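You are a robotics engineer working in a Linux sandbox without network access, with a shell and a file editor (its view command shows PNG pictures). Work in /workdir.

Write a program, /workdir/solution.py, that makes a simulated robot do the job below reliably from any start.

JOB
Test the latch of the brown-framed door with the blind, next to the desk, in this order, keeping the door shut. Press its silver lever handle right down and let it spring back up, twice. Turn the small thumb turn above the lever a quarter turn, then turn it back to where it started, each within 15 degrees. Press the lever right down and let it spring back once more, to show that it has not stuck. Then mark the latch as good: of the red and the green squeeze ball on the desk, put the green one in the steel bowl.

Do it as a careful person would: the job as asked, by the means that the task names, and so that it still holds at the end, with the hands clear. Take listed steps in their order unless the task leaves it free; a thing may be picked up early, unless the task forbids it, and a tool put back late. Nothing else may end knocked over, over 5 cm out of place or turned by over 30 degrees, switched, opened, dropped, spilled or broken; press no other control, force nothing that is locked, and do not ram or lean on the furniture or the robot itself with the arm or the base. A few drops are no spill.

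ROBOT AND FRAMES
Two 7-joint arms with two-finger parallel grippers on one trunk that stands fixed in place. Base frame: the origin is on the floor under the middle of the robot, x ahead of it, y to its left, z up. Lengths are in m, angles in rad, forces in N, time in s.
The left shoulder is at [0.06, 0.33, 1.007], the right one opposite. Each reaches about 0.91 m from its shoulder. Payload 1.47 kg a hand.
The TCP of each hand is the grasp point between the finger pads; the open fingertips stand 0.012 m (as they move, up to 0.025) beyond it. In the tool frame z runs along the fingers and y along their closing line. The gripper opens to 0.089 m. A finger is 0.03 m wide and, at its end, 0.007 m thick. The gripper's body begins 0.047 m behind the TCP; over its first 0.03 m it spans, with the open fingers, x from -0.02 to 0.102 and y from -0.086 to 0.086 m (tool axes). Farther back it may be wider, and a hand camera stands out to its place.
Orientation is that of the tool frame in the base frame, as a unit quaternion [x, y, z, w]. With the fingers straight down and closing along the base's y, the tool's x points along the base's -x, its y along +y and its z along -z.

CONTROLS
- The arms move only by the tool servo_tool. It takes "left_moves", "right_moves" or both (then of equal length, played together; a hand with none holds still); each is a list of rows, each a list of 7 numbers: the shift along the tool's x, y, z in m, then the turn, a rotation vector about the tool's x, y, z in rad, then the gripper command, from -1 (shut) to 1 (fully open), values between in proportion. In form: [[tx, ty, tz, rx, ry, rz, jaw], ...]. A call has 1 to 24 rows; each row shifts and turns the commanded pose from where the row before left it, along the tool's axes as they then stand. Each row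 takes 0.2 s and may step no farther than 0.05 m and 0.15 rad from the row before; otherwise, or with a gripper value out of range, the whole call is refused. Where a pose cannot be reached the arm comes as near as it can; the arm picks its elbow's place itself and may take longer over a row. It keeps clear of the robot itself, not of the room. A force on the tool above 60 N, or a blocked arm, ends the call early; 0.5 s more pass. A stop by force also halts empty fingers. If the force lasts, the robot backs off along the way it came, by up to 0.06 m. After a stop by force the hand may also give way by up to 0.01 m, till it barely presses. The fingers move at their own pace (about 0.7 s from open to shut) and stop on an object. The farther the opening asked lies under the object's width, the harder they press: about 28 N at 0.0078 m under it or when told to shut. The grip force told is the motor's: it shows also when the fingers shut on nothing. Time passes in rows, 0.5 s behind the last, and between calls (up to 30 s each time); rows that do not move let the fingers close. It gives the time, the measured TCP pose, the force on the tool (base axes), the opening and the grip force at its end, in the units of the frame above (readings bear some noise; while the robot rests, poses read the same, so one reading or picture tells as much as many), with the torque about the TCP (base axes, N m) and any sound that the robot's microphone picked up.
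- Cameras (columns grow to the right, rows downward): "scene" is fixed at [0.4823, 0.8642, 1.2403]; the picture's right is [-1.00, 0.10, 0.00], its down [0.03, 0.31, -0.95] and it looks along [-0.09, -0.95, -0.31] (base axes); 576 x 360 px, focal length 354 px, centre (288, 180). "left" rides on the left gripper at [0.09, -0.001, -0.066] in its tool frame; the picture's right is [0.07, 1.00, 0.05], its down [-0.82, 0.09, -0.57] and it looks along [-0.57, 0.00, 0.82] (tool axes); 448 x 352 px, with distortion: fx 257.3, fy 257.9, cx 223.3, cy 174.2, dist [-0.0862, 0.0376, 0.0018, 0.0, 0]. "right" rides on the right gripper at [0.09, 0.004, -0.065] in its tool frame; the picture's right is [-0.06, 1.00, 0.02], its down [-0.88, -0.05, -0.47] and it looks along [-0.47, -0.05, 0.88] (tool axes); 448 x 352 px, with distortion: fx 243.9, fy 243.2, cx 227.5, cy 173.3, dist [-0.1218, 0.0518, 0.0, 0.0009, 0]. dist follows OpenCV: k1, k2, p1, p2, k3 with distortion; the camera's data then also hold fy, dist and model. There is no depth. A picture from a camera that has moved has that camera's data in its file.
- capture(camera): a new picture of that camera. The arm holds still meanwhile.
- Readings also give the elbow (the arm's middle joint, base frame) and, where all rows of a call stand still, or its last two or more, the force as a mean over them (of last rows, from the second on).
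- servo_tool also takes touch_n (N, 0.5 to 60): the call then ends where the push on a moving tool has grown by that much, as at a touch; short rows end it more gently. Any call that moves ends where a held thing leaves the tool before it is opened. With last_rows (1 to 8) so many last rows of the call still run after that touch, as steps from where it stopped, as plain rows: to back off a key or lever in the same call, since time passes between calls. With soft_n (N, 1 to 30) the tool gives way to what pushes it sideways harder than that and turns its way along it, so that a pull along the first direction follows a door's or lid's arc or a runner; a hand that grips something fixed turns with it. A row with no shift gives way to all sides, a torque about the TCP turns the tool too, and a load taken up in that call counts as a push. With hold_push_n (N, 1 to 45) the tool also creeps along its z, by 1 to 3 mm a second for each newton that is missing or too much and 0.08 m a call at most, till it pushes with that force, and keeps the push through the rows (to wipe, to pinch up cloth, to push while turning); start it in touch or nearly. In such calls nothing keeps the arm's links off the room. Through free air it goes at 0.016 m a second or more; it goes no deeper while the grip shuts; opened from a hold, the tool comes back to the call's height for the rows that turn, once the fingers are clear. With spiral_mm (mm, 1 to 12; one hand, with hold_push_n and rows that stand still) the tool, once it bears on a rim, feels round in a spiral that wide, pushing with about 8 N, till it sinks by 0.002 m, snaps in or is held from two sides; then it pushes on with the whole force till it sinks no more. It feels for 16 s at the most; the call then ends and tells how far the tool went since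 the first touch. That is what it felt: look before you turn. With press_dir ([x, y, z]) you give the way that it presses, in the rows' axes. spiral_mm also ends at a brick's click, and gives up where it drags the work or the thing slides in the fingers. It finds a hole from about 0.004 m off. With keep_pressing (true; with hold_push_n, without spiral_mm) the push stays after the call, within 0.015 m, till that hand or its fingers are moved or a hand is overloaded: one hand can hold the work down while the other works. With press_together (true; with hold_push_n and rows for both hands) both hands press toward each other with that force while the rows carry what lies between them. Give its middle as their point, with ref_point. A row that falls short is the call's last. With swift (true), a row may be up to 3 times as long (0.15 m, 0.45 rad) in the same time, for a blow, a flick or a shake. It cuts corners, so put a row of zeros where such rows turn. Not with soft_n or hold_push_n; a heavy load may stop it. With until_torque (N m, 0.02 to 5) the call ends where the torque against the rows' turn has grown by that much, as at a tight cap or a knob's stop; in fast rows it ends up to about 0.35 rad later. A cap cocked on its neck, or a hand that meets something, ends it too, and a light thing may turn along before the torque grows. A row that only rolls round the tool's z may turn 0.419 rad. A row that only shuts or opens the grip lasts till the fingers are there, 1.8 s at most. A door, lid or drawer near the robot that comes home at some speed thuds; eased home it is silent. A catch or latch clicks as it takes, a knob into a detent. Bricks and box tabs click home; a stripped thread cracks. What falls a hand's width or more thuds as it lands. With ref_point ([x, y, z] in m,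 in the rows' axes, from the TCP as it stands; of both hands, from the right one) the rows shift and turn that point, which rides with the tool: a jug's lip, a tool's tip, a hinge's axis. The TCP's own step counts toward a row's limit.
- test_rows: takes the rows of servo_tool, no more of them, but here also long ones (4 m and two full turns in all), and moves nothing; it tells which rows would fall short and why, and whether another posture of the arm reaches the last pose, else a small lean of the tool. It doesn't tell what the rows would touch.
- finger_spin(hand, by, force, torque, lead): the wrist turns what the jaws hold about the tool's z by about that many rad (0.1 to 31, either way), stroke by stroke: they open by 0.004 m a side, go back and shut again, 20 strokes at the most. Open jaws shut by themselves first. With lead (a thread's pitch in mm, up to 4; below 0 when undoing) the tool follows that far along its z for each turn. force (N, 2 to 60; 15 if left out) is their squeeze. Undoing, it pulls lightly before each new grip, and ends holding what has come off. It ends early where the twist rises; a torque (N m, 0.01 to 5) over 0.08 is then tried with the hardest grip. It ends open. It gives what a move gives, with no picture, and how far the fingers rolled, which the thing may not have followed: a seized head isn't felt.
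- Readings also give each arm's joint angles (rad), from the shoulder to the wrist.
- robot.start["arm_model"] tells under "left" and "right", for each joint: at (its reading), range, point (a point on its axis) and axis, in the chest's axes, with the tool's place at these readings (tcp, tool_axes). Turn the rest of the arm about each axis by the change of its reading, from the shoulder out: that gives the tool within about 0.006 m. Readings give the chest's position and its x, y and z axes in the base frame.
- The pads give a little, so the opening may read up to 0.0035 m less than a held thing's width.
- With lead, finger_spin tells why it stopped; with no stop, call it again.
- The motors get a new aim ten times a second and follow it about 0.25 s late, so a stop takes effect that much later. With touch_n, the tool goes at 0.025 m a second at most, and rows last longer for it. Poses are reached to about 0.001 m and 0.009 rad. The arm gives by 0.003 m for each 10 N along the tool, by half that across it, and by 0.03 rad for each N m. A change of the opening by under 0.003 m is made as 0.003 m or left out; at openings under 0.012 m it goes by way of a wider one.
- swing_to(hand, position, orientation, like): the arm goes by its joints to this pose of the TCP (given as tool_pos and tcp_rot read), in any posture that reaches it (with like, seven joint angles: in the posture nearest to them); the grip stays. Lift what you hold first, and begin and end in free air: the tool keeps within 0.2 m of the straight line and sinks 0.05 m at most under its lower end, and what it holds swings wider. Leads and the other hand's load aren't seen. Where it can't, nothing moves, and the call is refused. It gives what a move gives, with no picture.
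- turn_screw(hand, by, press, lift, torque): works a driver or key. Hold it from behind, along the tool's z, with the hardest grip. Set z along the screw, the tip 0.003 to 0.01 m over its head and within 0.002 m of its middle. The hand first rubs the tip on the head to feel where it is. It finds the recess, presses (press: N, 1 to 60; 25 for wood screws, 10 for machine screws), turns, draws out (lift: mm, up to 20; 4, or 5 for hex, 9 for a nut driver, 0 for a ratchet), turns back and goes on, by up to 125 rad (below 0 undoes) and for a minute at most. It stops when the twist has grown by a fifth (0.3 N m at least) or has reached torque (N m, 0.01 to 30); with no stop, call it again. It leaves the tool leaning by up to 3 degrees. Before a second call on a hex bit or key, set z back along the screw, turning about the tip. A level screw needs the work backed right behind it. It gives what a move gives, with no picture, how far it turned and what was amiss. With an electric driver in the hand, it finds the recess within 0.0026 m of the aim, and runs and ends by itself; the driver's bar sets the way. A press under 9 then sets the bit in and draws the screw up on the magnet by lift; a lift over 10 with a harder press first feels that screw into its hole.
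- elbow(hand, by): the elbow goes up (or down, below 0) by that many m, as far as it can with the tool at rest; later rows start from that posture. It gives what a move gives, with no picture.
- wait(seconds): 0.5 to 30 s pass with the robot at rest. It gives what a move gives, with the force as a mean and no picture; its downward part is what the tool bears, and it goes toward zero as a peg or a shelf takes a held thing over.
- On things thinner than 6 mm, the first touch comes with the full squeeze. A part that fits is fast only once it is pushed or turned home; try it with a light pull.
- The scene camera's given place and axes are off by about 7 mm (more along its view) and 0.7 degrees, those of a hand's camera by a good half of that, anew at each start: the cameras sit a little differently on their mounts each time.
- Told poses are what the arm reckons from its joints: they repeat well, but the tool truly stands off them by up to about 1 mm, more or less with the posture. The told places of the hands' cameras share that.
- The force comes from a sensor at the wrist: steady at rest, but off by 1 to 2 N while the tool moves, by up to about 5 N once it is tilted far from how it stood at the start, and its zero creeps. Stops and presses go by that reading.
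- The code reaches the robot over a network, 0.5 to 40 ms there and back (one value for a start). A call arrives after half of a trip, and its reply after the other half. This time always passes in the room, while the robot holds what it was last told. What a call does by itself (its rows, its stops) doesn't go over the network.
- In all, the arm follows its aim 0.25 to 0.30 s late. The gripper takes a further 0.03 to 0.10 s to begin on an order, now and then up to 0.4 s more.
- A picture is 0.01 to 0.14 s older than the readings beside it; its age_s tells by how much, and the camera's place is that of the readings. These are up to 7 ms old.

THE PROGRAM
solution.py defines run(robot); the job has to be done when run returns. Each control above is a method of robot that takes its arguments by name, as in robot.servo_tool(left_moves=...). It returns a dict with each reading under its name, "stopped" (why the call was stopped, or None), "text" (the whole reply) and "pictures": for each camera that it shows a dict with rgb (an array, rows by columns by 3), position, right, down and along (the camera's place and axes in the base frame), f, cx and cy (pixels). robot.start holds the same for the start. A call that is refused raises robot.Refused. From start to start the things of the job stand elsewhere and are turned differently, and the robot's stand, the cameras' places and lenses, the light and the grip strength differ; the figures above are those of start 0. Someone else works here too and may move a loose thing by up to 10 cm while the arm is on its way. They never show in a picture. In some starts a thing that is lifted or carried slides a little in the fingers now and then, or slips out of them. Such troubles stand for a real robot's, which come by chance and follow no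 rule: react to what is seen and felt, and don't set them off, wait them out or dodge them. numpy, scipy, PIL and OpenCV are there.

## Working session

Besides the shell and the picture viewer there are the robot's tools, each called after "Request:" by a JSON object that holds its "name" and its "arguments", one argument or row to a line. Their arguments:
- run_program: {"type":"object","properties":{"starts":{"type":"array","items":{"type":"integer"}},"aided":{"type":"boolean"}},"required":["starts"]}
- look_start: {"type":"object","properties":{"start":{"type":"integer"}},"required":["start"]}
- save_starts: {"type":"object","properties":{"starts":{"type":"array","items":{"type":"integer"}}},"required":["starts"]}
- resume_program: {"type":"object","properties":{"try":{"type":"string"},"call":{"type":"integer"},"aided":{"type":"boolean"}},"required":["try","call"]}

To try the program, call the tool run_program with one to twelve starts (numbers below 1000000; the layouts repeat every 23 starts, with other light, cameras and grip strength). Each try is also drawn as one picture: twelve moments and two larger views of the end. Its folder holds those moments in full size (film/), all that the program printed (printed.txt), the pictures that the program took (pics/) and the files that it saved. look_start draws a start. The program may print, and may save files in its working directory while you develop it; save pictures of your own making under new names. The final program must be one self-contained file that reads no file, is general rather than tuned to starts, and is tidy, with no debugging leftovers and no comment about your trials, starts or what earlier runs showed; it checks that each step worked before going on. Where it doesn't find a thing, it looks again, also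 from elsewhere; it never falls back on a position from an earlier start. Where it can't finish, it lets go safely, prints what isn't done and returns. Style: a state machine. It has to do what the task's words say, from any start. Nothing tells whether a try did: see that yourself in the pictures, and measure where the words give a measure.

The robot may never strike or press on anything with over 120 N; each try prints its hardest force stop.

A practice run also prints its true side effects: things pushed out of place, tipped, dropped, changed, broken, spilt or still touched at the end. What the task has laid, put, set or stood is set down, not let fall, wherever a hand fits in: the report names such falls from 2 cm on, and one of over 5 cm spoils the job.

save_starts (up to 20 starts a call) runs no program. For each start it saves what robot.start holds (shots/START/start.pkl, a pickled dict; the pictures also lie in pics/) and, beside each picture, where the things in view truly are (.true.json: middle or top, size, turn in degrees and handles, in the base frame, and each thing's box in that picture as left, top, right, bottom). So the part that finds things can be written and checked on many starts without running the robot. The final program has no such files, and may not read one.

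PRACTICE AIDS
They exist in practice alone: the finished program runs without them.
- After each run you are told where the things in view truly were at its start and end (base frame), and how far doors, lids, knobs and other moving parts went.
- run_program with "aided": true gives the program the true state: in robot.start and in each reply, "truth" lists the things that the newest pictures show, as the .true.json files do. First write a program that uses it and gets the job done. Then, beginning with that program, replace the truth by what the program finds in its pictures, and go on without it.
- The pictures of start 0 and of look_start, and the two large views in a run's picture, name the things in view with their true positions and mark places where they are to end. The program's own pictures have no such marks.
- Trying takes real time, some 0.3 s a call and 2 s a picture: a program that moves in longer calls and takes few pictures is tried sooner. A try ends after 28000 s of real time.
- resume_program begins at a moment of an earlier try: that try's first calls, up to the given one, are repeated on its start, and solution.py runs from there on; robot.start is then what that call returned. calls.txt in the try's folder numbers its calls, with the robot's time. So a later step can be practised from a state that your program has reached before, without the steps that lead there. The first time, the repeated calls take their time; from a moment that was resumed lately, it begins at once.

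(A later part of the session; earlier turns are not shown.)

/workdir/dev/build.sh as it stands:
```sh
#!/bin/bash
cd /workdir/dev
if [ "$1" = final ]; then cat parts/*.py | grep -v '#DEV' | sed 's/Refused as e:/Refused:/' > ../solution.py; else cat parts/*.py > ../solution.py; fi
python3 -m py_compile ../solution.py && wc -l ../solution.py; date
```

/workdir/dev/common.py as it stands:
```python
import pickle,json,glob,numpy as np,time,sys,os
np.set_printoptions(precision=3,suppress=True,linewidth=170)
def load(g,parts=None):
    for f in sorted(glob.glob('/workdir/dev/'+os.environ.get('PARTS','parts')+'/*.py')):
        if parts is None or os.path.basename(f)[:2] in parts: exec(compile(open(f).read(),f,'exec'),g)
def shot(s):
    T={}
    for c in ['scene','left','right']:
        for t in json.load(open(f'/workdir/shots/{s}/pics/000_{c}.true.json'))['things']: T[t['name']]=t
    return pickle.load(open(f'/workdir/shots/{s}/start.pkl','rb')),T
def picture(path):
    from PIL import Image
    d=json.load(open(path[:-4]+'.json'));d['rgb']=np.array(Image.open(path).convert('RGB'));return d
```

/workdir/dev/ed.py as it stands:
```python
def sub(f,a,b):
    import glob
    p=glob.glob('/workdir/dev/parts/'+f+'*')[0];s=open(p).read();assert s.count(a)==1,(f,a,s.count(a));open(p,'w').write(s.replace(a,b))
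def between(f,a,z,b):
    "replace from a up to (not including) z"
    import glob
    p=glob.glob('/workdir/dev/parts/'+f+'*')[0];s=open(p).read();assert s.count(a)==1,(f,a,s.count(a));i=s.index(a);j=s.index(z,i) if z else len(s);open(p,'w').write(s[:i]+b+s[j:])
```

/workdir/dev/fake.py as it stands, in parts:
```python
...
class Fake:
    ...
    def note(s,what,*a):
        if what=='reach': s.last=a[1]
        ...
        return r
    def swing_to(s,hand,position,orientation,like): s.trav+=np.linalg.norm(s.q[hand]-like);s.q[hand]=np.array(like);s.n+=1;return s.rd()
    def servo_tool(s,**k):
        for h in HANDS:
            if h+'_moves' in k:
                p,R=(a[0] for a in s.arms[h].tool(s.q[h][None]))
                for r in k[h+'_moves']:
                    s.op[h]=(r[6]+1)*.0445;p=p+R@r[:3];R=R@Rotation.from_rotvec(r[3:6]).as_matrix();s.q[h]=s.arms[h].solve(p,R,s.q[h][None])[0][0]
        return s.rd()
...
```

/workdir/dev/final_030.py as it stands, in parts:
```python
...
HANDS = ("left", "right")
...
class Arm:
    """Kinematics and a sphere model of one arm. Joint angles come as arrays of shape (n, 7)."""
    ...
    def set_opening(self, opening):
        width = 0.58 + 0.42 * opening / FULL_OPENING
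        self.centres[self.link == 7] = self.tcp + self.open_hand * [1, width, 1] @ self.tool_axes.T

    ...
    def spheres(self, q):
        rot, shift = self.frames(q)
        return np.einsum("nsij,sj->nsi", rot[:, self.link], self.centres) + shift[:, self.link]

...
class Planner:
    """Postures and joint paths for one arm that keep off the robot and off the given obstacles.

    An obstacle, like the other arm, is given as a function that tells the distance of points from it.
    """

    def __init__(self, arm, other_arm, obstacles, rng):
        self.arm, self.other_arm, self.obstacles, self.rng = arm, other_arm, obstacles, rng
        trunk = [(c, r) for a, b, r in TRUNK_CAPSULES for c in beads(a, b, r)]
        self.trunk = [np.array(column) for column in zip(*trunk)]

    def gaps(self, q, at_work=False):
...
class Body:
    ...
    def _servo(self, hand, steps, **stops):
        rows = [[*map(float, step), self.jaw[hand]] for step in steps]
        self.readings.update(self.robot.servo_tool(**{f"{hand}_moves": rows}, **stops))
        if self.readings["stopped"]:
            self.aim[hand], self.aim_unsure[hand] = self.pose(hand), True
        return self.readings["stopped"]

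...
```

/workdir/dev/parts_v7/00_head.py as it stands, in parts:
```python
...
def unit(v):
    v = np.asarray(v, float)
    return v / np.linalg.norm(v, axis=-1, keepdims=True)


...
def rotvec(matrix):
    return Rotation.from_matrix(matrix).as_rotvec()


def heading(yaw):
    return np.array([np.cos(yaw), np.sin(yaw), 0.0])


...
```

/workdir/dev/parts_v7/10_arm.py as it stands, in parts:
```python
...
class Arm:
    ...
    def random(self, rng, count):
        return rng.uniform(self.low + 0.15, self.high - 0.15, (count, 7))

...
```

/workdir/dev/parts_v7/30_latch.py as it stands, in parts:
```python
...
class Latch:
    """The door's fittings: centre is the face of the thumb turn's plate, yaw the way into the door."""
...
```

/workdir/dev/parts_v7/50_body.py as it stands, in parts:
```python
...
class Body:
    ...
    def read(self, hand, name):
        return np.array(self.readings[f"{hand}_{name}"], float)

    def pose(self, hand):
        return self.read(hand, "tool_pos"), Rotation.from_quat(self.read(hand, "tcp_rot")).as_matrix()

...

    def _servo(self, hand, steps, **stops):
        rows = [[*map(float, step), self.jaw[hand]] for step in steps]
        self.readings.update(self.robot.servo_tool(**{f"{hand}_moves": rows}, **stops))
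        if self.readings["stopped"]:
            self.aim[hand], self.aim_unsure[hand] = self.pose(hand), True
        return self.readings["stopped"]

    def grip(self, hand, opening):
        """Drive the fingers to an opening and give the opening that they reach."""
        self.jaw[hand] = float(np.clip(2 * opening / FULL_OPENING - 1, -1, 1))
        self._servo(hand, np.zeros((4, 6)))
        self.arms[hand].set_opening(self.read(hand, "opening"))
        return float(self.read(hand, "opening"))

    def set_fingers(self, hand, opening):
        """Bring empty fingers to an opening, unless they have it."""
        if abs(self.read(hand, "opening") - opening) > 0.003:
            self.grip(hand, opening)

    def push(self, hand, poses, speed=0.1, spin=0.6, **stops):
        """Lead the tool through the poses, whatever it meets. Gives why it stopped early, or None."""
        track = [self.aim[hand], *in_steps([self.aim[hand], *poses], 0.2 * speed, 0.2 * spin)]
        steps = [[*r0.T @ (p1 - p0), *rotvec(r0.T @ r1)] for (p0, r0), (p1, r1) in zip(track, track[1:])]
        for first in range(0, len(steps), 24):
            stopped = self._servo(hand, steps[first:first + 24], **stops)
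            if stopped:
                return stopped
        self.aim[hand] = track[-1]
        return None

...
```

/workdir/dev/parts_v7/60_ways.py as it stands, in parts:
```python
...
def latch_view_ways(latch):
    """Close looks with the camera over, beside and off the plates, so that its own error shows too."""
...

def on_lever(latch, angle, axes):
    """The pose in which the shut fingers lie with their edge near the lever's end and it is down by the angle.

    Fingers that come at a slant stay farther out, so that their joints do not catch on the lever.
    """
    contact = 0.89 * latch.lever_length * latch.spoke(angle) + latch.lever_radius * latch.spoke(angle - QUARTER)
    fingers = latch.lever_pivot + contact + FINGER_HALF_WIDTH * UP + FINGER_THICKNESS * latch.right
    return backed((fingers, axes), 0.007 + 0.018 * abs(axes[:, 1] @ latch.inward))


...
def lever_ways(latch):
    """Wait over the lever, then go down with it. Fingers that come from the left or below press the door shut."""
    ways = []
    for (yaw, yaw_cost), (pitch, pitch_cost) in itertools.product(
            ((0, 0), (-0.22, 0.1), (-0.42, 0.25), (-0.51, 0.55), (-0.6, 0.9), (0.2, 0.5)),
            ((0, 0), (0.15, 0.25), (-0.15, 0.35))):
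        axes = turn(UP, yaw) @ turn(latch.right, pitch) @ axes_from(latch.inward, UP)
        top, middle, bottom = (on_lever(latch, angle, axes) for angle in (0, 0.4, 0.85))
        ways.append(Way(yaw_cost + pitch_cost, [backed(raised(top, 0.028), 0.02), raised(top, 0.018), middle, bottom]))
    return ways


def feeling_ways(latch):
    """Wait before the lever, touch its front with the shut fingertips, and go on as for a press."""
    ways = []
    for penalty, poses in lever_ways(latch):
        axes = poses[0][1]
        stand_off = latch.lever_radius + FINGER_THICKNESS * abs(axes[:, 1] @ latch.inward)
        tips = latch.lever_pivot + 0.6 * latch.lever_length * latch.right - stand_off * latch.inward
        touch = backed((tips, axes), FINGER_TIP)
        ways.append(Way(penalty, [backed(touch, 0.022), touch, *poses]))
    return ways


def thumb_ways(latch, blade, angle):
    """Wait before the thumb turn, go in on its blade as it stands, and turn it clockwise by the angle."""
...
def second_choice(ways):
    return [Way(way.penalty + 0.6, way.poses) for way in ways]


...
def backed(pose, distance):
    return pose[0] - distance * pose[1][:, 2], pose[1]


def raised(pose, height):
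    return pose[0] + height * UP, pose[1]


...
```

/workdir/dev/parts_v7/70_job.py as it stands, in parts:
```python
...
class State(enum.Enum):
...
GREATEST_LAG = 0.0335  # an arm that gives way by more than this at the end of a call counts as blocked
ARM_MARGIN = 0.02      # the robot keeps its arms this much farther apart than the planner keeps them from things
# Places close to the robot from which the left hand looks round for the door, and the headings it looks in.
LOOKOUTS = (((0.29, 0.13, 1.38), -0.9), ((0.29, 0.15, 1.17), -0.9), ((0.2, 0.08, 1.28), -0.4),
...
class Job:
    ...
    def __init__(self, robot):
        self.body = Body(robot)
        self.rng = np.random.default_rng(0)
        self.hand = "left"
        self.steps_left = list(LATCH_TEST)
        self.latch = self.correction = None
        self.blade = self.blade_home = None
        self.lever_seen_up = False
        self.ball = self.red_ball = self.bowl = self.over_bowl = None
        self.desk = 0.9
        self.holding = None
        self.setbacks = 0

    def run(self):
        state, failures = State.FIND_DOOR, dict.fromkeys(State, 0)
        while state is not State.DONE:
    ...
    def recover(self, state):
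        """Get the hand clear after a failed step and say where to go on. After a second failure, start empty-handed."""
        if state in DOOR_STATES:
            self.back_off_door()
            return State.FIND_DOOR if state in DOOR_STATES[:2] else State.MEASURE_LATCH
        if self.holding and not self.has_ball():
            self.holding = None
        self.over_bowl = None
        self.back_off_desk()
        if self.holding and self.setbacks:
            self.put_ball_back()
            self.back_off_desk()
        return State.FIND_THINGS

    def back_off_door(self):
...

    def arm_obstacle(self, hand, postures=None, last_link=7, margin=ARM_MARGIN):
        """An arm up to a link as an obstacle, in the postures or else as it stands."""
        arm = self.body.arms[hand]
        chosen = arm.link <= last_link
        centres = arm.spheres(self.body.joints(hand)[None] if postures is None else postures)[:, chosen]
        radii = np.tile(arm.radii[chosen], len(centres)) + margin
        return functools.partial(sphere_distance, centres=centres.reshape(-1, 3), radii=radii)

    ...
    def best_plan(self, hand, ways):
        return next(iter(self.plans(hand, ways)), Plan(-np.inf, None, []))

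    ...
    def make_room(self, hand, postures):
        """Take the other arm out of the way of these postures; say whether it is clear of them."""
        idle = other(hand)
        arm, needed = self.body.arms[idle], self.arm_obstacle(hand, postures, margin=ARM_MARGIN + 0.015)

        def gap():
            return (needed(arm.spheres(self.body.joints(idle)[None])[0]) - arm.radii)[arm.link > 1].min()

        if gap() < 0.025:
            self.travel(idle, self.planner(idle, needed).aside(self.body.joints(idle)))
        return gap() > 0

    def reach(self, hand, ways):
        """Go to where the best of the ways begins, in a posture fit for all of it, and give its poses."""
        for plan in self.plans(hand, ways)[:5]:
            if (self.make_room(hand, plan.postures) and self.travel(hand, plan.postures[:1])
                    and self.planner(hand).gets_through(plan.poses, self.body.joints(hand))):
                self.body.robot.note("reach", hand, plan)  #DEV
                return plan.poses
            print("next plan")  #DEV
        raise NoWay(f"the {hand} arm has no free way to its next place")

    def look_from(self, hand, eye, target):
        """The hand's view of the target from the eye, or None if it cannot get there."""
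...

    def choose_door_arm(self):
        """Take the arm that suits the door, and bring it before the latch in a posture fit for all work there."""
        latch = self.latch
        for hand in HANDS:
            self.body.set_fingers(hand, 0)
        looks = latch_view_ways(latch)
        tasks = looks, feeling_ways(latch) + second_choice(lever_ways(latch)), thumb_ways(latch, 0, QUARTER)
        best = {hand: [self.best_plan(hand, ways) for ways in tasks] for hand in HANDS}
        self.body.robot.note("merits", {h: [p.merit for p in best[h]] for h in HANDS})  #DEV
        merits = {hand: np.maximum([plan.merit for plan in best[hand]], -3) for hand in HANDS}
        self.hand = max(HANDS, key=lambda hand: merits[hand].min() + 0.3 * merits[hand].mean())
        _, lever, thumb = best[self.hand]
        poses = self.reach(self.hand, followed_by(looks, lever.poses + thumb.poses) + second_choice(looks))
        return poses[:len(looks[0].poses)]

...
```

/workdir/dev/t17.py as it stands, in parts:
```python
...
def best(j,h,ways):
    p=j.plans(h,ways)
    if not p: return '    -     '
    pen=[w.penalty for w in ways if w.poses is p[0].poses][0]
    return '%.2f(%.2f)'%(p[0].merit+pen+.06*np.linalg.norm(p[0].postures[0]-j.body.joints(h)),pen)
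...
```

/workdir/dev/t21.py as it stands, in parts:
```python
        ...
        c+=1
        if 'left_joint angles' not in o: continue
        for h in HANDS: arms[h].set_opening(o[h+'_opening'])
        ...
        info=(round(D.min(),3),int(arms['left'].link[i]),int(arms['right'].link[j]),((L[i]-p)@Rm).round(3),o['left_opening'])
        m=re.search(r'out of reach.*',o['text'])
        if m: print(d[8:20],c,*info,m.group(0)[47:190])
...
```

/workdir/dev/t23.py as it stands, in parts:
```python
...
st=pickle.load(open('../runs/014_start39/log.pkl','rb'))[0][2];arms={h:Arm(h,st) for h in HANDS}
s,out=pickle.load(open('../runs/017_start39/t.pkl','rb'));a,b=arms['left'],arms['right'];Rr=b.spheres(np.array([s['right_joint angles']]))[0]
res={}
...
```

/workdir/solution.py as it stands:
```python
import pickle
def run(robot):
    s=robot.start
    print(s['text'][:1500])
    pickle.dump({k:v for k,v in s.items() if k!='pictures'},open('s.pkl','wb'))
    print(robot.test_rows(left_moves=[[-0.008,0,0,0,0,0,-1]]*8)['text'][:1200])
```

```bash
cd /workdir/dev && cp final_030.py ../solution.py && export OMP_NUM_THREADS=1 OPENBLAS_NUM_THREADS=1 && cat t21.py; cat > t41.py <<'E'
from common import *
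load(globals())
st,T=shot(0);A={h:Arm(h,st) for h in HANDS}
for h in HANDS:A[h].set_opening(0)
def gap(ql,qr):
    a,b=A['left'],A['right'];ca,cb=a.spheres(np.array([ql]))[0],b.spheres(np.array([qr]))[0]
    D=np.linalg.norm(ca[:,None]-cb,axis=-1)-a.radii[:,None]-b.radii
    for la in range(8):
        for lb in range(8):
            d=D[a.link==la][:,b.link==lb]
            if d.min()<.09:
                i,j=np.unravel_index(d.argmin(),d.shape);print(la,lb,'%.3f'%d.min(),ca[a.link==la][i],cb[b.link==lb][j])
gap([1.218, 0.885, 0.314, 1.569, 0.192, -0.911, -0.367],[1.087, -0.693, 0.037, 1.41, 0.044, 1.754, -2.243])
# all logged "would meet the other arm"
for d in sorted(glob.glob('../runs/0[012]*/log.pkl')):
    log=pickle.load(open(d,'rb'))
    if not isinstance(log,list) or not isinstance(log[0],tuple) or log[0][0]!='start': continue
    for n,k,o in log[1:]:
        if n=='servo_tool' and 'out of reach' in o.get('text',''):
            l=[x for x in o['text'].split('\n') if 'out of reach' in x][0];print(d[8:20],l[l.index('('):][:120])
            if 'other arm' in l: gap(o['left_joint angles'],o['right_joint angles'])
E
python3 t41.py
```

```text
from common import *
load(globals())
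import re
for d in sorted(glob.glob('../runs/'+sys.argv[1]+'*/log.pkl')):
    log=pickle.load(open(d,'rb'))
    if not isinstance(log,list) or not isinstance(log[0],tuple) or log[0][0]!='start': continue
    st=log[0][2];arms={h:Arm(h,st) for h in HANDS};c=0;least=(9,)
    for n,k,o in log[1:]:
        if n=='note': continue
        c+=1
        if 'left_joint angles' not in o: continue
        for h in HANDS: arms[h].set_opening(o[h+'_opening'])
        L,R=(arms[h].spheres(np.array([o[h+'_joint angles']]))[0] for h in HANDS)
        D=np.linalg.norm(L[:,None]-R,axis=-1)-arms['left'].radii[:,None]-arms['right'].radii
        i,j=np.unravel_index(D.argmin(),D.shape)
        p,Rm=(a[0] for a in arms['left'].tool(np.array([o['left_joint angles']])))
        info=(round(D.min(),3),int(arms['left'].link[i]),int(arms['right'].link[j]),((L[i]-p)@Rm).round(3),o['left_opening'])
        m=re.search(r'out of reach.*',o['text'])
        if m: print(d[8:20],c,*info,m.group(0)[47:190])
        elif info[0]<least[0]: least=info
    if least[0]<0.045: print(d[8:20],'least ok',*least)
5 0 0.090 [ 0.171 -0.191  0.934] [ 0.06  -0.33   0.924]
6 0 0.041 [ 0.178 -0.277  1.023] [ 0.06  -0.33   1.007]
6 1 0.041 [ 0.178 -0.277  1.023] [ 0.06  -0.33   1.007]
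7 0 0.037 [ 0.182 -0.289  1.023] [ 0.06  -0.33   1.007]
7 1 0.037 [ 0.182 -0.289  1.023] [ 0.06  -0.33   1.007]
014_start16/ (row 7: the arm would meet the other arm; short by 0.006 m and 0.017 rad)
7 0 0.057 [ 0.184 -0.307  1.007] [ 0.06  -0.33   1.007]
7 1 0.057 [ 0.184 -0.307  1.007] [ 0.06  -0.33   1.007]
014_start16/ (row 6: the arm would meet the other arm; short by 0.018 m and 0.035 rad)
7 0 0.058 [ 0.183 -0.303  1.026] [ 0.06  -0.33   1.007]
7 1 0.058 [ 0.183 -0.303  1.026] [ 0.06  -0.33   1.007]
014_start16/ (row 4: the arm would meet the other arm; short by 0.004 m and 0.105 rad)
5 0 0.072 [ 0.006 -0.179  1.024] [ 0.06  -0.33   1.007]
5 1 0.039 [ 0.006 -0.179  1.024] [-0.026 -0.302  1.007]
5 2 0.044 [ 0.006 -0.179  1.024] [-0.03  -0.3    1.007]
6 0 0.057 [ 0.097 -0.22   1.098] [ 0.06  -0.33   1.007]
6 1 0.029 [-0.01  -0.2    1.067] [-0.026 -0.302  1.007]
6 2 0.033 [-0.01  -0.2    1.067] [-0.03  -0.3    1.007]
7 0 0.036 [ 0.136 -0.316  1.078] [ 0.06  -0.33   1.007]
7 1 0.036 [ 0.136 -0.316  1.078] [ 0.06  -0.33   1.007]
7 2 0.071 [ 0.136 -0.316  1.078] [ 0.033 -0.41   1.085]
7 7 0.085 [ 0.147 -0.312  1.177] [ 0.139 -0.25   1.283]
014_start16/ (row 6: the arm would meet the other arm; short by 0.018 m and 0.052 rad)
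7 0 0.059 [ 0.184 -0.305  1.023] [ 0.06  -0.33   1.007]
7 1 0.059 [ 0.184 -0.305  1.023] [ 0.06  -0.33   1.007]
014_start16/ (row 5: the arm would meet the other arm; short by 0.016 m and 0.052 rad)
7 0 0.058 [ 0.184 -0.307  1.024] [ 0.06  -0.33   1.007]
7 1 0.058 [ 0.184 -0.307  1.024] [ 0.06  -0.33   1.007]
014_start16/ (row 3: the arm would meet the other arm; short by 0.003 m and 0.087 rad)
5 0 0.073 [ 0.009 -0.177  1.021] [ 0.06  -0.33   1.007]
5 1 0.059 [ 0.009 -0.177  1.021] [-0.029 -0.319  1.007]
5 2 0.065 [ 0.009 -0.177  1.021] [-0.034 -0.319  1.007]
6 0 0.055 [ 0.097 -0.221  1.096] [ 0.06  -0.33   1.007]
6 1 0.044 [-0.009 -0.199  1.062] [-0.029 -0.319  1.007]
6 2 0.049 [-0.009 -0.199  1.062] [-0.034 -0.319  1.007]
7 0 0.035 [ 0.135 -0.317  1.077] [ 0.06  -0.33   1.007]
7 1 0.035 [ 0.135 -0.317  1.077] [ 0.06  -0.33   1.007]
7 2 0.077 [ 0.135 -0.317  1.077] [ 0.048 -0.431  1.06 ]
014_start16/ (row 8: the arm would meet the other arm; short by 0.016 m and 0.052 rad)
7 0 0.058 [ 0.183 -0.306  1.023] [ 0.06  -0.33   1.007]
7 1 0.058 [ 0.183 -0.306  1.023] [ 0.06  -0.33   1.007]
014_start39/ (row 10: the arm would meet the other arm; short by 0.016 m and 0.052 rad)
7 0 0.057 [ 0.183 -0.308  1.023] [ 0.06  -0.33   1.007]
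7 1 0.057 [ 0.183 -0.308  1.023] [ 0.06  -0.33   1.007]
014_start39/ (row 9: the arm would meet the other arm; short by 0.016 m and 0.052 rad)
6 0 0.089 [ 0.186 -0.204  1.027] [ 0.06  -0.33   1.007]
6 1 0.089 [ 0.186 -0.204  1.027] [ 0.06  -0.33   1.007]
7 0 0.056 [ 0.182 -0.309  1.024] [ 0.06  -0.33   1.007]
7 1 0.056 [ 0.182 -0.309  1.024] [ 0.06  -0.33   1.007]
014_start39/ (row 9: the arm would meet the other arm; short by 0.016 m and 0.052 rad)
7 0 0.057 [ 0.184 -0.31   1.023] [ 0.06  -0.33   1.007]
7 1 0.057 [ 0.184 -0.31   1.023] [ 0.06  -0.33   1.007]
014_start39/ (row 9: the arm would meet the other arm; short by 0.016 m and 0.052 rad)
7 0 0.058 [ 0.184 -0.308  1.025] [ 0.06  -0.33   1.007]
7 1 0.058 [ 0.184 -0.308  1.025] [ 0.06  -0.33   1.007]
014_start39/ (row 9: the arm would meet the other arm; short by 0.003 m and 0.017 rad)
6 0 0.089 [ 0.186 -0.205  1.027] [ 0.06  -0.33   1.007]
6 1 0.089 [ 0.186 -0.205  1.027] [ 0.06  -0.33   1.007]
7 0 0.057 [ 0.182 -0.309  1.024] [ 0.06  -0.33   1.007]
7 1 0.057 [ 0.182 -0.309  1.024] [ 0.06  -0.33   1.007]
019_start39/ (row 3: the arm would meet the other arm; short by 0.008 m and 0.0 rad)
5 0 0.080 [ 0.16  -0.194  0.95 ] [ 0.06  -0.33   0.965]
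5 1 0.089 [ 0.16  -0.194  0.95 ] [ 0.06  -0.33   1.007]
6 0 0.039 [ 0.173 -0.278  1.04 ] [ 0.06  -0.33   1.007]
6 1 0.039 [ 0.173 -0.278  1.04 ] [ 0.06  -0.33   1.007]
6 2 0.078 [ 0.117 -0.208  0.971] [-0.023 -0.283  1.007]
7 0 0.035 [ 0.177 -0.29   1.04 ] [ 0.06  -0.33   1.007]
7 1 0.035 [ 0.177 -0.29   1.04 ] [ 0.06  -0.33   1.007]
7 2 0.086 [ 0.167 -0.383  1.04 ] [ 0.025 -0.393  1.096]
019_start39/ (row 1: the arm would meet the other arm; short by 0.003 m and 0.0 rad)
5 0 0.081 [ 0.16  -0.194  0.949] [ 0.06  -0.33   0.965]
5 1 0.089 [ 0.16  -0.194  0.949] [ 0.06  -0.33   1.007]
6 0 0.039 [ 0.173 -0.278  1.039] [ 0.06  -0.33   1.007]
6 1 0.039 [ 0.173 -0.278  1.039] [ 0.06  -0.33   1.007]
6 2 0.078 [ 0.117 -0.208  0.97 ] [-0.023 -0.283  1.007]
7 0 0.035 [ 0.177 -0.29   1.039] [ 0.06  -0.33   1.007]
7 1 0.035 [ 0.177 -0.29   1.039] [ 0.06  -0.33   1.007]
7 2 0.086 [ 0.167 -0.383  1.039] [ 0.025 -0.393  1.097]
019_start62/ (row 3: the arm would meet the other arm; short by 0.004 m and 0.0 rad)
6 0 0.038 [ 0.173 -0.279  1.036] [ 0.06  -0.33   1.007]
6 1 0.038 [ 0.173 -0.279  1.036] [ 0.06  -0.33   1.007]
6 2 0.086 [ 0.155 -0.222  1.035] [-0.008 -0.264  1.007]
7 0 0.034 [ 0.177 -0.29   1.035] [ 0.06  -0.33   1.007]
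7 1 0.034 [ 0.177 -0.29   1.035] [ 0.06  -0.33   1.007]
019_start62/ (row 1: the arm would meet the other arm; short by 0.004 m and 0.0 rad)
6 0 0.037 [ 0.173 -0.279  1.036] [ 0.06  -0.33   1.007]
6 1 0.037 [ 0.173 -0.279  1.036] [ 0.06  -0.33   1.007]
6 2 0.085 [ 0.154 -0.222  1.035] [-0.008 -0.264  1.007]
7 0 0.034 [ 0.177 -0.29   1.035] [ 0.06  -0.33   1.007]
7 1 0.034 [ 0.177 -0.29   1.035] [ 0.06  -0.33   1.007]
```

```bash
cd /workdir/dev && export OMP_NUM_THREADS=1 OPENBLAS_NUM_THREADS=1 && python3 - <<'E'
from ed import *
between('50','    def _servo(self, hand, steps, **stops):','    def grip(','''    def _rows(self, hand, track):
        """The rows that lead from each pose of the track to the next, as an argument for the robot."""
        steps = [[*r0.T @ (p1 - p0), *rotvec(r0.T @ r1)] for (p0, r0), (p1, r1) in zip(track, track[1:])]
        return {f"{hand}_moves": [[*map(float, step), self.jaw[hand]] for step in steps]}

    def _servo(self, hand, track, **stops):
        self.readings.update(self.robot.servo_tool(**self._rows(hand, track), **stops))
        if self.readings["stopped"]:
            self.aim[hand], self.aim_unsure[hand] = self.pose(hand), True
        return self.readings["stopped"]

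    def would_meet_other_arm(self, hand, poses):
        """Whether the robot would stop the hand short of the poses to keep its arms apart."""
        return "other arm" in self.robot.test_rows(**self._rows(hand, [self.aim[hand], *poses]))["text"]

''')
sub('50','self._servo(hand, np.zeros((4, 6)))','self._servo(hand, [(np.zeros(3), np.eye(3))] * 5)')
sub('50','''        steps = [[*r0.T @ (p1 - p0), *rotvec(r0.T @ r1)] for (p0, r0), (p1, r1) in zip(track, track[1:])]
        for first in range(0, len(steps), 24):
            stopped = self._servo(hand, steps[first:first + 24], **stops)
''','''        for first in range(0, len(track) - 1, 24):
            stopped = self._servo(hand, track[first:first + 25], **stops)
''')
sub('60','''        top, middle, bottom = (on_lever(latch, angle, axes) for angle in (0, 0.4, 0.85))
        ways.append(Way(yaw_cost + pitch_cost, [backed(raised(top, 0.028), 0.02), raised(top, 0.018), middle, bottom]))
''','''        arc = [on_lever(latch, angle, axes) for angle in (0, 0.4, 0.85)]
        ways.append(Way(yaw_cost + pitch_cost, [backed(raised(arc[0], 0.028), 0.02), raised(arc[0], 0.018), *arc]))
''')
sub('70','''ARM_MARGIN = 0.02      # the robot keeps its arms this much farther apart than the planner keeps them from things
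''','''ARM_MARGINS = (0.022, 0.025, 0.028, 0.031)  # room added between the arms: the least that the robot accepts is used
''')
sub('70','''        self.setbacks = 0

    def run(self):''','''        self.setbacks = 0
        self.arm_margins = list(ARM_MARGINS)

    def run(self):''')
sub('70','last_link=7, margin=ARM_MARGIN):','last_link=7, more_room=0.0):')
sub('70','len(centres)) + margin','len(centres)) + self.arm_margins[0] + more_room')
sub('70','margin=ARM_MARGIN + 0.015','more_room=0.015')
sub('70','''                self.body.robot.note("reach", hand, plan)  #DEV
''','''                self.body.robot.note("reach", hand, plan)  #DEV
                if len(self.arm_margins) > 1 and self.body.would_meet_other_arm(hand, plan.poses):
                    print("wider margin")  #DEV
                    del self.arm_margins[0]
                    return self.reach(hand, ways)
''')
E
sed -i 's/^    def swing_to(s,hand/    def test_rows(s,**k): return {"text":""}\n&/' fake.py
python3 - <<'E'
import re
s=open('/workdir/dev/parts/60_ways.py').read()
print(s[s.index('def on_lever'):s.index('def feeling_ways')])
E
ls ../shots
```

```text
def on_lever(latch, angle, axes):
    """The pose in which the shut fingers lie with their edge near the lever's end and it is down by the angle.

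    Fingers that come at a slant stay farther out, so that their joints do not catch on the lever.
    """
    contact = 0.89 * latch.lever_length * latch.spoke(angle) + latch.lever_radius * latch.spoke(angle - QUARTER)
    fingers = latch.lever_pivot + contact + FINGER_HALF_WIDTH * UP + FINGER_THICKNESS * latch.right
    return backed((fingers, axes), 0.007 + 0.018 * abs(axes[:, 1] @ latch.inward))


def angle_under_fingers(latch, pose):
    """How far down the lever is when the fingers lie on it in this pose."""
    return min(np.arange(-0.2, 1.4, 0.005), key=lambda a: np.linalg.norm(on_lever(latch, a, pose[1])[0] - pose[0]))


def lever_ways(latch):
    """Wait over the lever, then go down with it. Fingers that come from the left or below press the door shut."""
    ways = []
    for (yaw, yaw_cost), (pitch, pitch_cost) in itertools.product(
            ((0, 0), (-0.22, 0.1), (-0.42, 0.25), (-0.51, 0.55), (-0.6, 0.9), (0.2, 0.5)),
            ((0, 0), (0.15, 0.25), (-0.15, 0.35))):
        axes = turn(UP, yaw) @ turn(latch.right, pitch) @ axes_from(latch.inward, UP)
        arc = [on_lever(latch, angle, axes) for angle in (0, 0.4, 0.85)]
        ways.append(Way(yaw_cost + pitch_cost, [backed(raised(arc[0], 0.028), 0.02), raised(arc[0], 0.018), *arc]))
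    return ways



0
1
10
11
12
13
14
15
16
17
18
19
2
3
4
5
6
7
8
9
```

Request:
{"name": "save_starts", "arguments": {
  "starts": [20,21,22]
}}

```text
shots/20: start.pkl, pics/000_scene.true.json, pics/000_right.true.json, pics/000_left.true.json
shots/21: start.pkl, pics/000_scene.true.json, pics/000_right.true.json, pics/000_left.true.json
shots/22: start.pkl, pics/000_scene.true.json, pics/000_right.true.json, pics/000_left.true.json
```

```bash
cd /workdir/dev && export OMP_NUM_THREADS=1 OPENBLAS_NUM_THREADS=1 DOOR=1 && (for n in 0 0.005 0.01; do NEAR=$n PARTS=parts_v7 python3 fake.py 16 20 13 4 5; done > /tmp/f_before.txt & for n in 0 0.005 0.01; do NEAR=$n python3 fake.py 16 20 13 4 5; done > /tmp/f_after.txt; wait); paste -d'\n' /tmp/f_before.txt /tmp/f_after.txt
```

```text
16 look:13(1.8) left view4:8(1.1) F0.51:0(1.0) L0.51:0(1.1) L0.51:0(1.1) T:7(1.7) L0.51:6(0.7) TROUBLE  24s
16 look:13(1.8) left view4:6(1.1) F0.51:0(0.9) L0.51:0(1.0) L0.51:0(1.0) T:6(1.7) L0.51:10(0.6) TROUBLE  25s
20 look:9(2.1) left view4:15(1.1) F0.51:2(1.2) L0.51:0(1.3) L0.51:0(1.3) T:8(1.7) L0.42:11(0.9) TROUBLE  23s
20 look:9(2.1) left view4:13(1.1) F0.51:2(1.1) L0.51:0(1.2) L0.51:0(1.2) T:10(1.7) L0.51:6(0.7) TROUBLE  25s
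13 look:15(1.8) left view4:9(1.1) F0.42:0(1.2) L0.42:0(1.3) L0.42:1(1.2) T:1(1.7) L0.42:7(1.2) TROUBLE  17s
13 look:15(1.8) left view4:9(1.1) F0.42:0(1.2) L0.42:0(1.3) L0.42:1(1.2) T:1(1.7) L0.42:7(1.2) TROUBLE  17s
4 look:7(1.8) left view4:16(1.1) F0.22:1(1.1) L0.22:0(1.1) L0.22:0(1.1) T:0(2.2) L0.41:2(1.1) TROUBLE  23s
4 look:7(1.8) left view4:16(1.1) F0.22:1(1.0) L0.22:0(1.1) L0.22:0(1.1) T:0(2.2) L0.41:3(1.1) TROUBLE  24s
5 look:6(2.0) left view13:10(1.2) F0.22:0(1.6) L0.22:0(1.7) L0.22:0(1.7) T:0(2.2) L0.22:0(1.6) TROUBLE  15s
5 look:6(2.0) left view14:10(1.2) F0.22:0(1.6) L0.22:0(1.6) L0.22:0(1.6) T:0(2.2) L0.22:0(1.6) TROUBLE  17s
16 look:13(1.8) left view4:6(1.1) F0.51:0(0.9) L0.51:0(1.0) L0.51:0(1.0) T:7(1.7) L0.51:11(0.6) TROUBLE  29s
16 look:13(1.8) left view4:6(1.1) F0.51:0(0.9) L0.51:0(1.0) L0.51:0(1.0) T:11(1.7) L0.51:6(0.6) TROUBLE  31s
20 look:9(2.1) left view4:14(1.1) F0.51:3(1.2) L0.51:0(1.2) L0.51:0(1.2) T:10(1.7) L0.42:11(0.8) TROUBLE  24s
20 look:9(2.1) left view4:12(1.1) F0.51:2(1.1) L0.51:0(1.1) L0.51:0(1.1) T:11(1.7) L0.51:8(0.7) TROUBLE  27s
13 look:15(1.8) left view13:14(1.2) F0.42:0(1.4) L0.42:0(1.4) L0.42:0(1.5) T:0(1.9) L0.42:0(1.4) TROUBLE  17s
13 look:15(1.8) left view14:13(1.2) F0.42:0(1.4) L0.42:0(1.5) L0.42:0(1.5) T:0(1.9) L0.42:0(1.4) TROUBLE  18s
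4 look:7(1.8) left view4:14(1.1) F0.41:3(1.1) L0.41:0(1.3) L0.41:0(1.3) T:0(2.2) L0.41:0(1.2) TROUBLE  20s
4 look:7(1.8) right view4:6(0.7) nofeel TROUBLE the right arm has no free way to its next place 203s
5 look:6(2.0) left view13:10(1.2) F0.22:0(1.6) L0.22:0(1.6) L0.22:0(1.6) T:0(2.2) L0.22:0(1.6) TROUBLE  16s
5 look:6(2.0) left view14:10(1.2) F0.22:2(1.6) L0.22:0(1.6) L0.22:0(1.6) T:0(2.2) L0.22:0(1.6) TROUBLE  20s
16 look:13(1.8) left view4:7(1.1) F0.51:0(0.9) L0.51:0(1.0) L0.51:0(1.0) T:11(1.7) L0.51:11(0.6) TROUBLE  28s
16 look:13(1.8) left view4:7(1.1) F0.60:0(0.7) L0.60:0(0.7) L0.60:0(0.7) T:8(1.7) L0.60:9(0.3) TROUBLE  27s
20 look:9(2.1) left view4:12(1.1) F0.51:0(1.1) L0.51:0(1.2) L0.51:0(1.2) T:10(1.7) L0.51:8(0.7) TROUBLE  22s
20 look:9(2.1) left view4:13(1.1) F0.51:2(1.0) L0.51:0(1.1) L0.51:0(1.1) T:13(1.7) L0.51:11(0.6) TROUBLE  28s
13 look:15(1.8) left view13:11(1.3) F0.42:0(1.5) L0.42:0(1.5) L0.42:0(1.5) T:0(1.9) L0.42:0(1.5) TROUBLE  16s
13 look:15(1.8) left view14:11(1.3) F0.42:0(1.5) L0.42:0(1.5) L0.42:0(1.5) T:0(1.9) L0.42:0(1.5) TROUBLE  16s
4 look:7(1.8) left view4:16(1.1) F0.41:3(1.1) L0.41:0(1.3) L0.41:0(1.3) T:0(2.2) L0.41:0(1.2) TROUBLE  22s
4 look:7(1.8) left view4:16(1.1) F0.41:3(1.0) L0.41:0(1.3) L0.41:0(1.3) T:0(2.1) L0.41:0(1.2) TROUBLE  23s
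5 look:6(2.0) left view13:10(1.2) F0.22:0(1.6) L0.22:0(1.6) L0.22:0(1.6) T:0(2.2) L0.22:0(1.6) TROUBLE  16s
5 look:6(2.0) left view14:9(1.2) F0.22:0(1.5) L0.22:0(1.6) L0.22:0(1.6) T:0(2.2) L0.22:0(1.6) TROUBLE  18s
```

```bash
cd /workdir/dev && export OMP_NUM_THREADS=1 OPENBLAS_NUM_THREADS=1 && cat > t42.py <<'E'
from fake import *
rng=np.random.default_rng(1)
for s in map(int,sys.argv[1:]):
    st,T=shot(s);L=T['courtyard door lever'];n=unit(L['axis']);P=np.array(L['pivot']);U=np.array(T['courtyard door thumb turn']['pivot']);u=np.cross(n,UP);size=(np.array(L['handles'][0])-P)@u/.9
    r=Fake(st);j=Job(r);j.body.look=lambda h:1
    for eye,yaw in LOOKOUTS[:2]:
        eye=np.array(eye);j.look_from('left',eye,(eye+.6*heading(yaw))*[1,1,0]+1.05*UP)
    out=[]
    for h in HANDS: j.body.set_fingers(h,0)
    for k in range(4):
        la=j.latch=Latch(U+.235*size*n+rng.uniform(-.01,.01,3),np.arctan2(n[1],n[0]),(U-P)[2],size);j.desk=T['steel finger bath bowl']['foot_top_z'][0]
        tasks=latch_view_ways(la),feeling_ways(la)+second_choice(lever_ways(la)),thumb_ways(la,0,QUARTER)
        m={h:np.maximum([j.best_plan(h,w).merit for w in tasks],-3) for h in HANDS}
        out.append('%.2f/%.2f'%tuple(m[h].min()+.3*m[h].mean() for h in HANDS))
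    print(s,'door gap %.3f'%((U-j.body.arms['right'].points[0])@n),'right %.3f'%((U-j.body.arms['right'].points[0])@u),out,flush=True)
E
python3 t42.py 4 13 16 5 11 0 12 3 & python3 t42.py 20 6 18 2 1 22 21 9; wait
```

```text
4 door gap 0.242 right -0.129 ['1.32/1.22', '1.41/1.21', '1.40/1.36', '1.21/1.14']
20 door gap 0.228 right -0.161 ['1.15/0.89', '1.29/-3.13', '1.27/1.01', '0.97/0.77']
13 door gap 0.308 right -0.115 ['1.64/1.49', '1.22/1.45', '1.31/1.50', '1.44/1.54']
6 door gap 0.290 right -0.130 ['1.48/1.17', '1.40/1.12', '1.41/1.21', '1.52/1.30']
18 door gap 0.291 right -0.119 ['1.66/1.50', '1.61/1.44', '1.61/1.44', '1.65/1.55']
16 door gap 0.227 right -0.148 ['1.18/0.78', '0.74/-3.15', '0.94/-3.13', '1.12/0.86']
2 door gap 0.435 right -0.087 ['-3.90/1.31', '-3.53/1.45', '-3.90/1.42', '-3.90/1.45']
5 door gap 0.251 right -0.149 ['1.69/1.42', '1.77/1.44', '1.78/1.69', '1.79/1.52']
1 door gap 0.291 right -0.206 ['1.57/1.27', '1.71/1.30', '1.61/1.17', '1.63/1.37']
11 door gap 0.426 right -0.112 ['-3.45/1.09', '-3.45/1.27', '-3.45/1.25', '-3.45/1.29']
22 door gap 0.274 right -0.196 ['2.08/1.47', '2.08/1.67', '2.09/1.23', '2.08/1.37']
0 door gap 0.318 right -0.200 ['1.87/1.61', '1.97/1.26', '1.95/1.66', '1.97/1.72']
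21 door gap 0.350 right -0.203 ['1.99/1.41', '1.82/1.69', '2.03/1.80', '1.87/1.72']
12 door gap 0.356 right -0.150 ['-3.42/1.75', '-3.42/1.69', '-3.42/1.68', '0.72/1.79']
9 door gap 0.403 right -0.188 ['-3.44/1.94', '-3.43/1.81', '-3.44/1.88', '-3.44/1.81']
3 door gap 0.273 right -0.245 ['2.08/1.36', '1.82/1.30', '1.89/1.38', '1.82/1.31']
```

```bash
cd /workdir/dev && export OMP_NUM_THREADS=1 OPENBLAS_NUM_THREADS=1 && python3 - <<'E'
from ed import *
sub('70','''        merits = {hand: np.maximum([plan.merit for plan in best[hand]], -3) for hand in HANDS}
        self.hand = max(HANDS, key=lambda hand: merits[hand].min() + 0.3 * merits[hand].mean())
''','''        self.hand = max(HANDS, key=lambda hand: self.door_merit(hand, best[hand]))
''')
sub('70','''    def choose_door_arm(self):''','''    def door_merit(self, hand, plans):
        """How well an arm suits the door: by its plans, the room that it has to swing in, and how it has fared."""
        merits = np.maximum([plan.merit for plan in plans], -3)
        room = (self.latch.centre - self.body.arms[hand].points[0]) @ self.latch.inward
        return merits.min() + 0.3 * merits.mean() + 0.6 * room - 0.3 * self.door_failures[hand]

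    def choose_door_arm(self):''')
sub('70','''        self.arm_margins = list(ARM_MARGINS)
''','''        self.door_failures = dict.fromkeys(HANDS, 0)
        self.arm_margins = list(ARM_MARGINS)
''')
sub('70','''        if state in DOOR_STATES:
            self.back_off_door()
''','''        if state in DOOR_STATES:
            self.door_failures[self.hand] += state is not State.FIND_DOOR
            self.back_off_door()
''')
E
(for s in 1 2; do JIT=0.01 SEED=$s python3 fake.py 16 20 13 4 5 6 18 11 2 ; done > /tmp/f_a.txt & for s in 3 4; do JIT=0.01 SEED=$s python3 fake.py 16 20 13 4 5 6 18 11 2; done > /tmp/f_b.txt; wait); cat /tmp/f_a.txt /tmp/f_b.txt | sort -n
```

```text
2 look:9(2.1) right view14:5(1.2) F0.42:0(1.4) L0.42:0(1.4) L0.42:0(1.4) T:0(2.0) L0.42:0(1.4) leave:0 desk:5(2.0) right tilt 0.00 0.65:7(1.2) 22s
2 look:9(2.1) right view14:5(1.2) F0.42:0(1.4) L0.42:0(1.4) L0.42:0(1.4) T:0(2.0) L0.42:0(1.4) leave:1 desk:5(2.1) right tilt 0.00 0.65:5(1.2) 21s
2 look:9(2.1) right view14:5(1.2) F0.42:0(1.4) L0.42:0(1.4) L0.42:0(1.4) T:0(2.0) L0.42:0(1.4) leave:1 desk:5(2.1) right tilt 0.00 0.65:7(1.2) 23s
2 look:9(2.1) right view14:6(1.2) F0.42:0(1.3) L0.42:0(1.4) L0.42:0(1.4) T:0(1.9) L0.42:0(1.3) leave:0 desk:5(2.1) left tilt 0.00 0.65:2(1.1) 18s
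4 look:7(1.8) left view4:12(1.0) F0.41:6(1.1) L0.41:0(1.4) L0.41:0(1.4) T:0(2.1) L0.41:0(1.3) leave:1 desk:7(2.1) left tilt 0.00 0.45:5(1.5) 26s
4 look:7(1.8) left view4:13(1.1) F0.41:3(1.0) L0.41:0(1.2) L0.41:0(1.2) T:2(2.1) L0.41:0(1.1) leave:2 desk:9(1.8) left tilt 0.00 0.25:2(1.5) 27s
4 look:7(1.8) left view4:14(1.1) F0.41:3(1.0) L0.41:0(1.2) L0.41:0(1.2) T:0(2.2) L0.41:0(1.1) leave:1 desk:11(1.8) left tilt 0.00 0.25:1(1.5) 27s
4 look:7(1.8) left view4:15(1.1) F0.41:3(1.0) L0.41:0(1.3) L0.41:0(1.3) T:0(2.1) L0.41:0(1.2) leave:1 desk:10(1.8) left tilt 0.00 0.25:1(1.5) 25s
5 look:6(2.0) left view14:10(1.2) F0.22:0(1.5) L0.22:0(1.6) L0.22:0(1.6) T:0(2.2) L0.22:0(1.5) leave:1 desk:5(2.1) left tilt 0.00 0.00:1(2.0) 21s
5 look:6(2.0) left view14:10(1.3) F0.22:0(1.7) L0.22:0(1.8) L0.22:0(1.8) T:0(2.2) L0.22:0(1.7) leave:0 desk:6(2.1) left tilt 0.00 0.00:1(1.9) 19s
5 look:6(2.0) left view14:11(1.3) F0.22:0(1.6) L0.22:0(1.7) L0.22:0(1.7) T:0(2.2) L0.22:0(1.6) leave:1 desk:8(1.8) left tilt 0.00 0.00:1(2.0) 21s
5 look:6(2.0) left view14:9(1.2) F0.22:0(1.6) L0.22:0(1.6) L0.22:0(1.6) T:0(2.2) L0.22:0(1.6) leave:0 desk:11(1.8) left tilt 0.00 0.00:1(2.0) 20s
6 look:9(2.0) left view14:7(1.1) F0.42:0(1.3) L0.42:0(1.4) L0.42:0(1.4) T:0(2.1) L0.42:0(1.3) leave:2 desk:2(2.1) left tilt 0.00 0.00:1(2.0) 25s
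6 look:9(2.0) left view14:7(1.1) F0.42:7(1.3) L0.42:0(1.7) L0.42:0(1.7) T:10(1.8) L0.42:0(1.3) leave:1 desk:12(1.8) left tilt 0.00 0.00:1(2.1) 23s
6 look:9(2.0) left view14:9(1.2) F0.42:0(1.3) L0.42:0(1.4) L0.42:0(1.4) T:0(2.1) L0.42:0(1.4) leave:2 desk:4(2.0) left tilt 0.00 0.00:4(1.9) 23s
6 look:9(2.0) left view4:6(1.1) F0.41:6(1.1) L0.41:0(1.5) L0.41:0(1.4) T:0(2.1) L0.41:1(1.4) leave:1 desk:14(1.8) left tilt 0.00 0.00:1(2.1) 23s
11 look:9(2.1) right view4:10(0.7) F0.42:8(1.0) L0.42:1(1.4) L0.42:1(1.4) T:2(1.5) L0.42:1(1.3) leave:2 desk:0(2.0) left tilt 0.00 0.00:3(1.8) 21s
11 look:9(2.1) right view4:9(0.7) F0.51:0(1.3) L0.51:0(1.3) L0.51:0(1.3) T:6(1.3) L0.42:1(1.3) leave:2 desk:0(1.9) left tilt 0.00 0.00:3(1.7) 23s
11 look:9(2.1) right view4:9(0.7) F0.51:1(1.2) L0.51:0(1.2) L0.51:0(1.2) T:8(1.2) L0.42:2(1.1) leave:1 desk:0(2.0) left tilt 0.00 0.00:3(1.8) 22s
11 look:9(2.1) right view4:9(0.9) F0.51:0(1.2) L0.42:2(1.2) L0.42:1(1.2) T:8(1.2) L0.42:1(1.1) leave:5 desk:0(2.0) left tilt 0.00 0.00:3(1.8) 20s
13 look:15(1.8) left view4:5(1.1) F0.42:6(1.0) L0.42:0(1.3) L0.42:0(1.3) T:5(1.3) L0.42:5(1.0) leave:1 desk:4(1.8) left tilt 0.00 0.00:3(1.8) 22s
13 look:15(1.8) left view4:7(1.1) F0.42:7(1.1) L0.42:0(1.5) L0.42:0(1.5) T:5(1.3) L0.42:5(1.1) leave:0 desk:8(1.8) left tilt 0.00 0.00:2(2.0) 20s
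13 look:15(1.8) right view14:8(1.5) F0.41:0(1.5) L0.41:0(1.5) L0.41:0(1.5) T:0(2.0) L0.41:0(1.5) leave:0 desk:5(2.1) left tilt 0.00 0.00:2(1.9) 17s
13 look:15(1.8) right view4:8(1.1) F0.41:0(1.4) L0.41:0(1.5) L0.41:0(1.5) T:0(2.0) L0.41:0(1.4) leave:0 desk:5(2.1) left tilt 0.00 0.00:2(2.0) 17s
16 look:13(1.8) left view4:7(1.1) F0.51:0(1.0) L0.51:0(1.0) L0.51:0(1.0) T:10(1.7) L0.51:7(0.6) leave:7 desk:7(2.0) left tilt 0.00 0.00:11(1.7) 45s
16 look:13(1.8) left view4:7(1.1) F0.60:0(0.7) L0.60:0(0.8) L0.60:0(0.8) T:8(1.6) L0.60:7(0.3) leave:1 desk:2(2.0) left tilt 0.00 0.00:7(1.7) 35s
16 look:13(1.8) left view4:7(1.1) F0.60:0(0.8) L0.60:0(0.8) L0.60:0(0.8) T:10(1.6) L0.60:7(0.4) leave:7 desk:5(2.0) left tilt 0.00 0.00:8(1.7) 33s
16 look:13(1.8) left view4:9(1.1) F0.51:0(1.1) L0.51:0(1.2) L0.51:0(1.2) T:7(1.8) L0.51:10(0.8) leave:3 desk:3(2.0) left tilt 0.00 0.00:9(1.7) 31s
18 look:5(2.0) left view14:11(1.3) F0.42:0(1.5) L0.42:0(1.6) L0.42:0(1.6) T:0(1.9) L0.42:0(1.5) leave:9 desk:12(2.1) left tilt 0.00 0.00:1(2.1) 21s
18 look:5(2.0) left view14:11(1.4) F0.42:0(1.6) L0.42:0(1.7) L0.42:0(1.7) T:0(2.0) L0.42:0(1.6) leave:1 desk:4(2.1) left tilt 0.00 0.00:1(2.1) 17s
18 look:5(2.0) left view14:12(1.3) F0.42:0(1.5) L0.42:0(1.6) L0.42:0(1.6) T:0(2.0) L0.42:0(1.5) leave:0 desk:5(2.1) left tilt 0.00 0.00:1(2.1) 19s
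18 look:5(2.0) left view14:13(1.3) F0.42:0(1.5) L0.42:0(1.6) L0.42:0(1.6) T:0(2.0) L0.42:0(1.5) leave:2 desk:9(1.8) left tilt 0.00 0.00:1(2.0) 20s
20 look:9(2.1) left view4:11(1.1) F0.51:1(1.0) L0.51:0(1.0) L0.51:0(1.0) T:10(1.7) L0.51:8(0.6) leave:0 desk:3(2.0) left tilt 0.00 0.00:8(1.7) 36s
20 look:9(2.1) left view4:13(1.1) F0.51:2(1.1) L0.51:0(1.1) L0.51:0(1.1) T:10(1.7) L0.51:11(0.7) leave:0 desk:3(2.0) left tilt 0.00 0.00:3(1.7) 33s
20 look:9(2.1) left view4:17(1.1) F0.51:2(1.0) L0.51:0(1.1) L0.51:0(1.1) T:10(1.7) L0.51:10(0.6) leave:2 desk:2(2.0) left tilt 0.00 0.00:8(1.7) 37s
20 look:9(2.1) left view4:18(1.1) F0.51:0(1.2) L0.51:0(1.3) L0.51:0(1.3) T:10(1.7) L0.42:11(0.9) leave:1 desk:3(2.0) left tilt 0.00 0.00:3(1.8) 29s
```

```bash
cd /workdir/dev && python3 - <<'E'
from ed import *
sub('70','''ARM_MARGINS = (0.022, 0.025, 0.028, 0.031)  # room added between the arms: the least that the robot accepts is used''','''ARM_MARGINS = (0.02, 0.023, 0.026, 0.029)  # room added between the arms; the least that the robot accepts is used''')
E
./build.sh
```

```text
1606 ../solution.py
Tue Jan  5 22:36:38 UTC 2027
```

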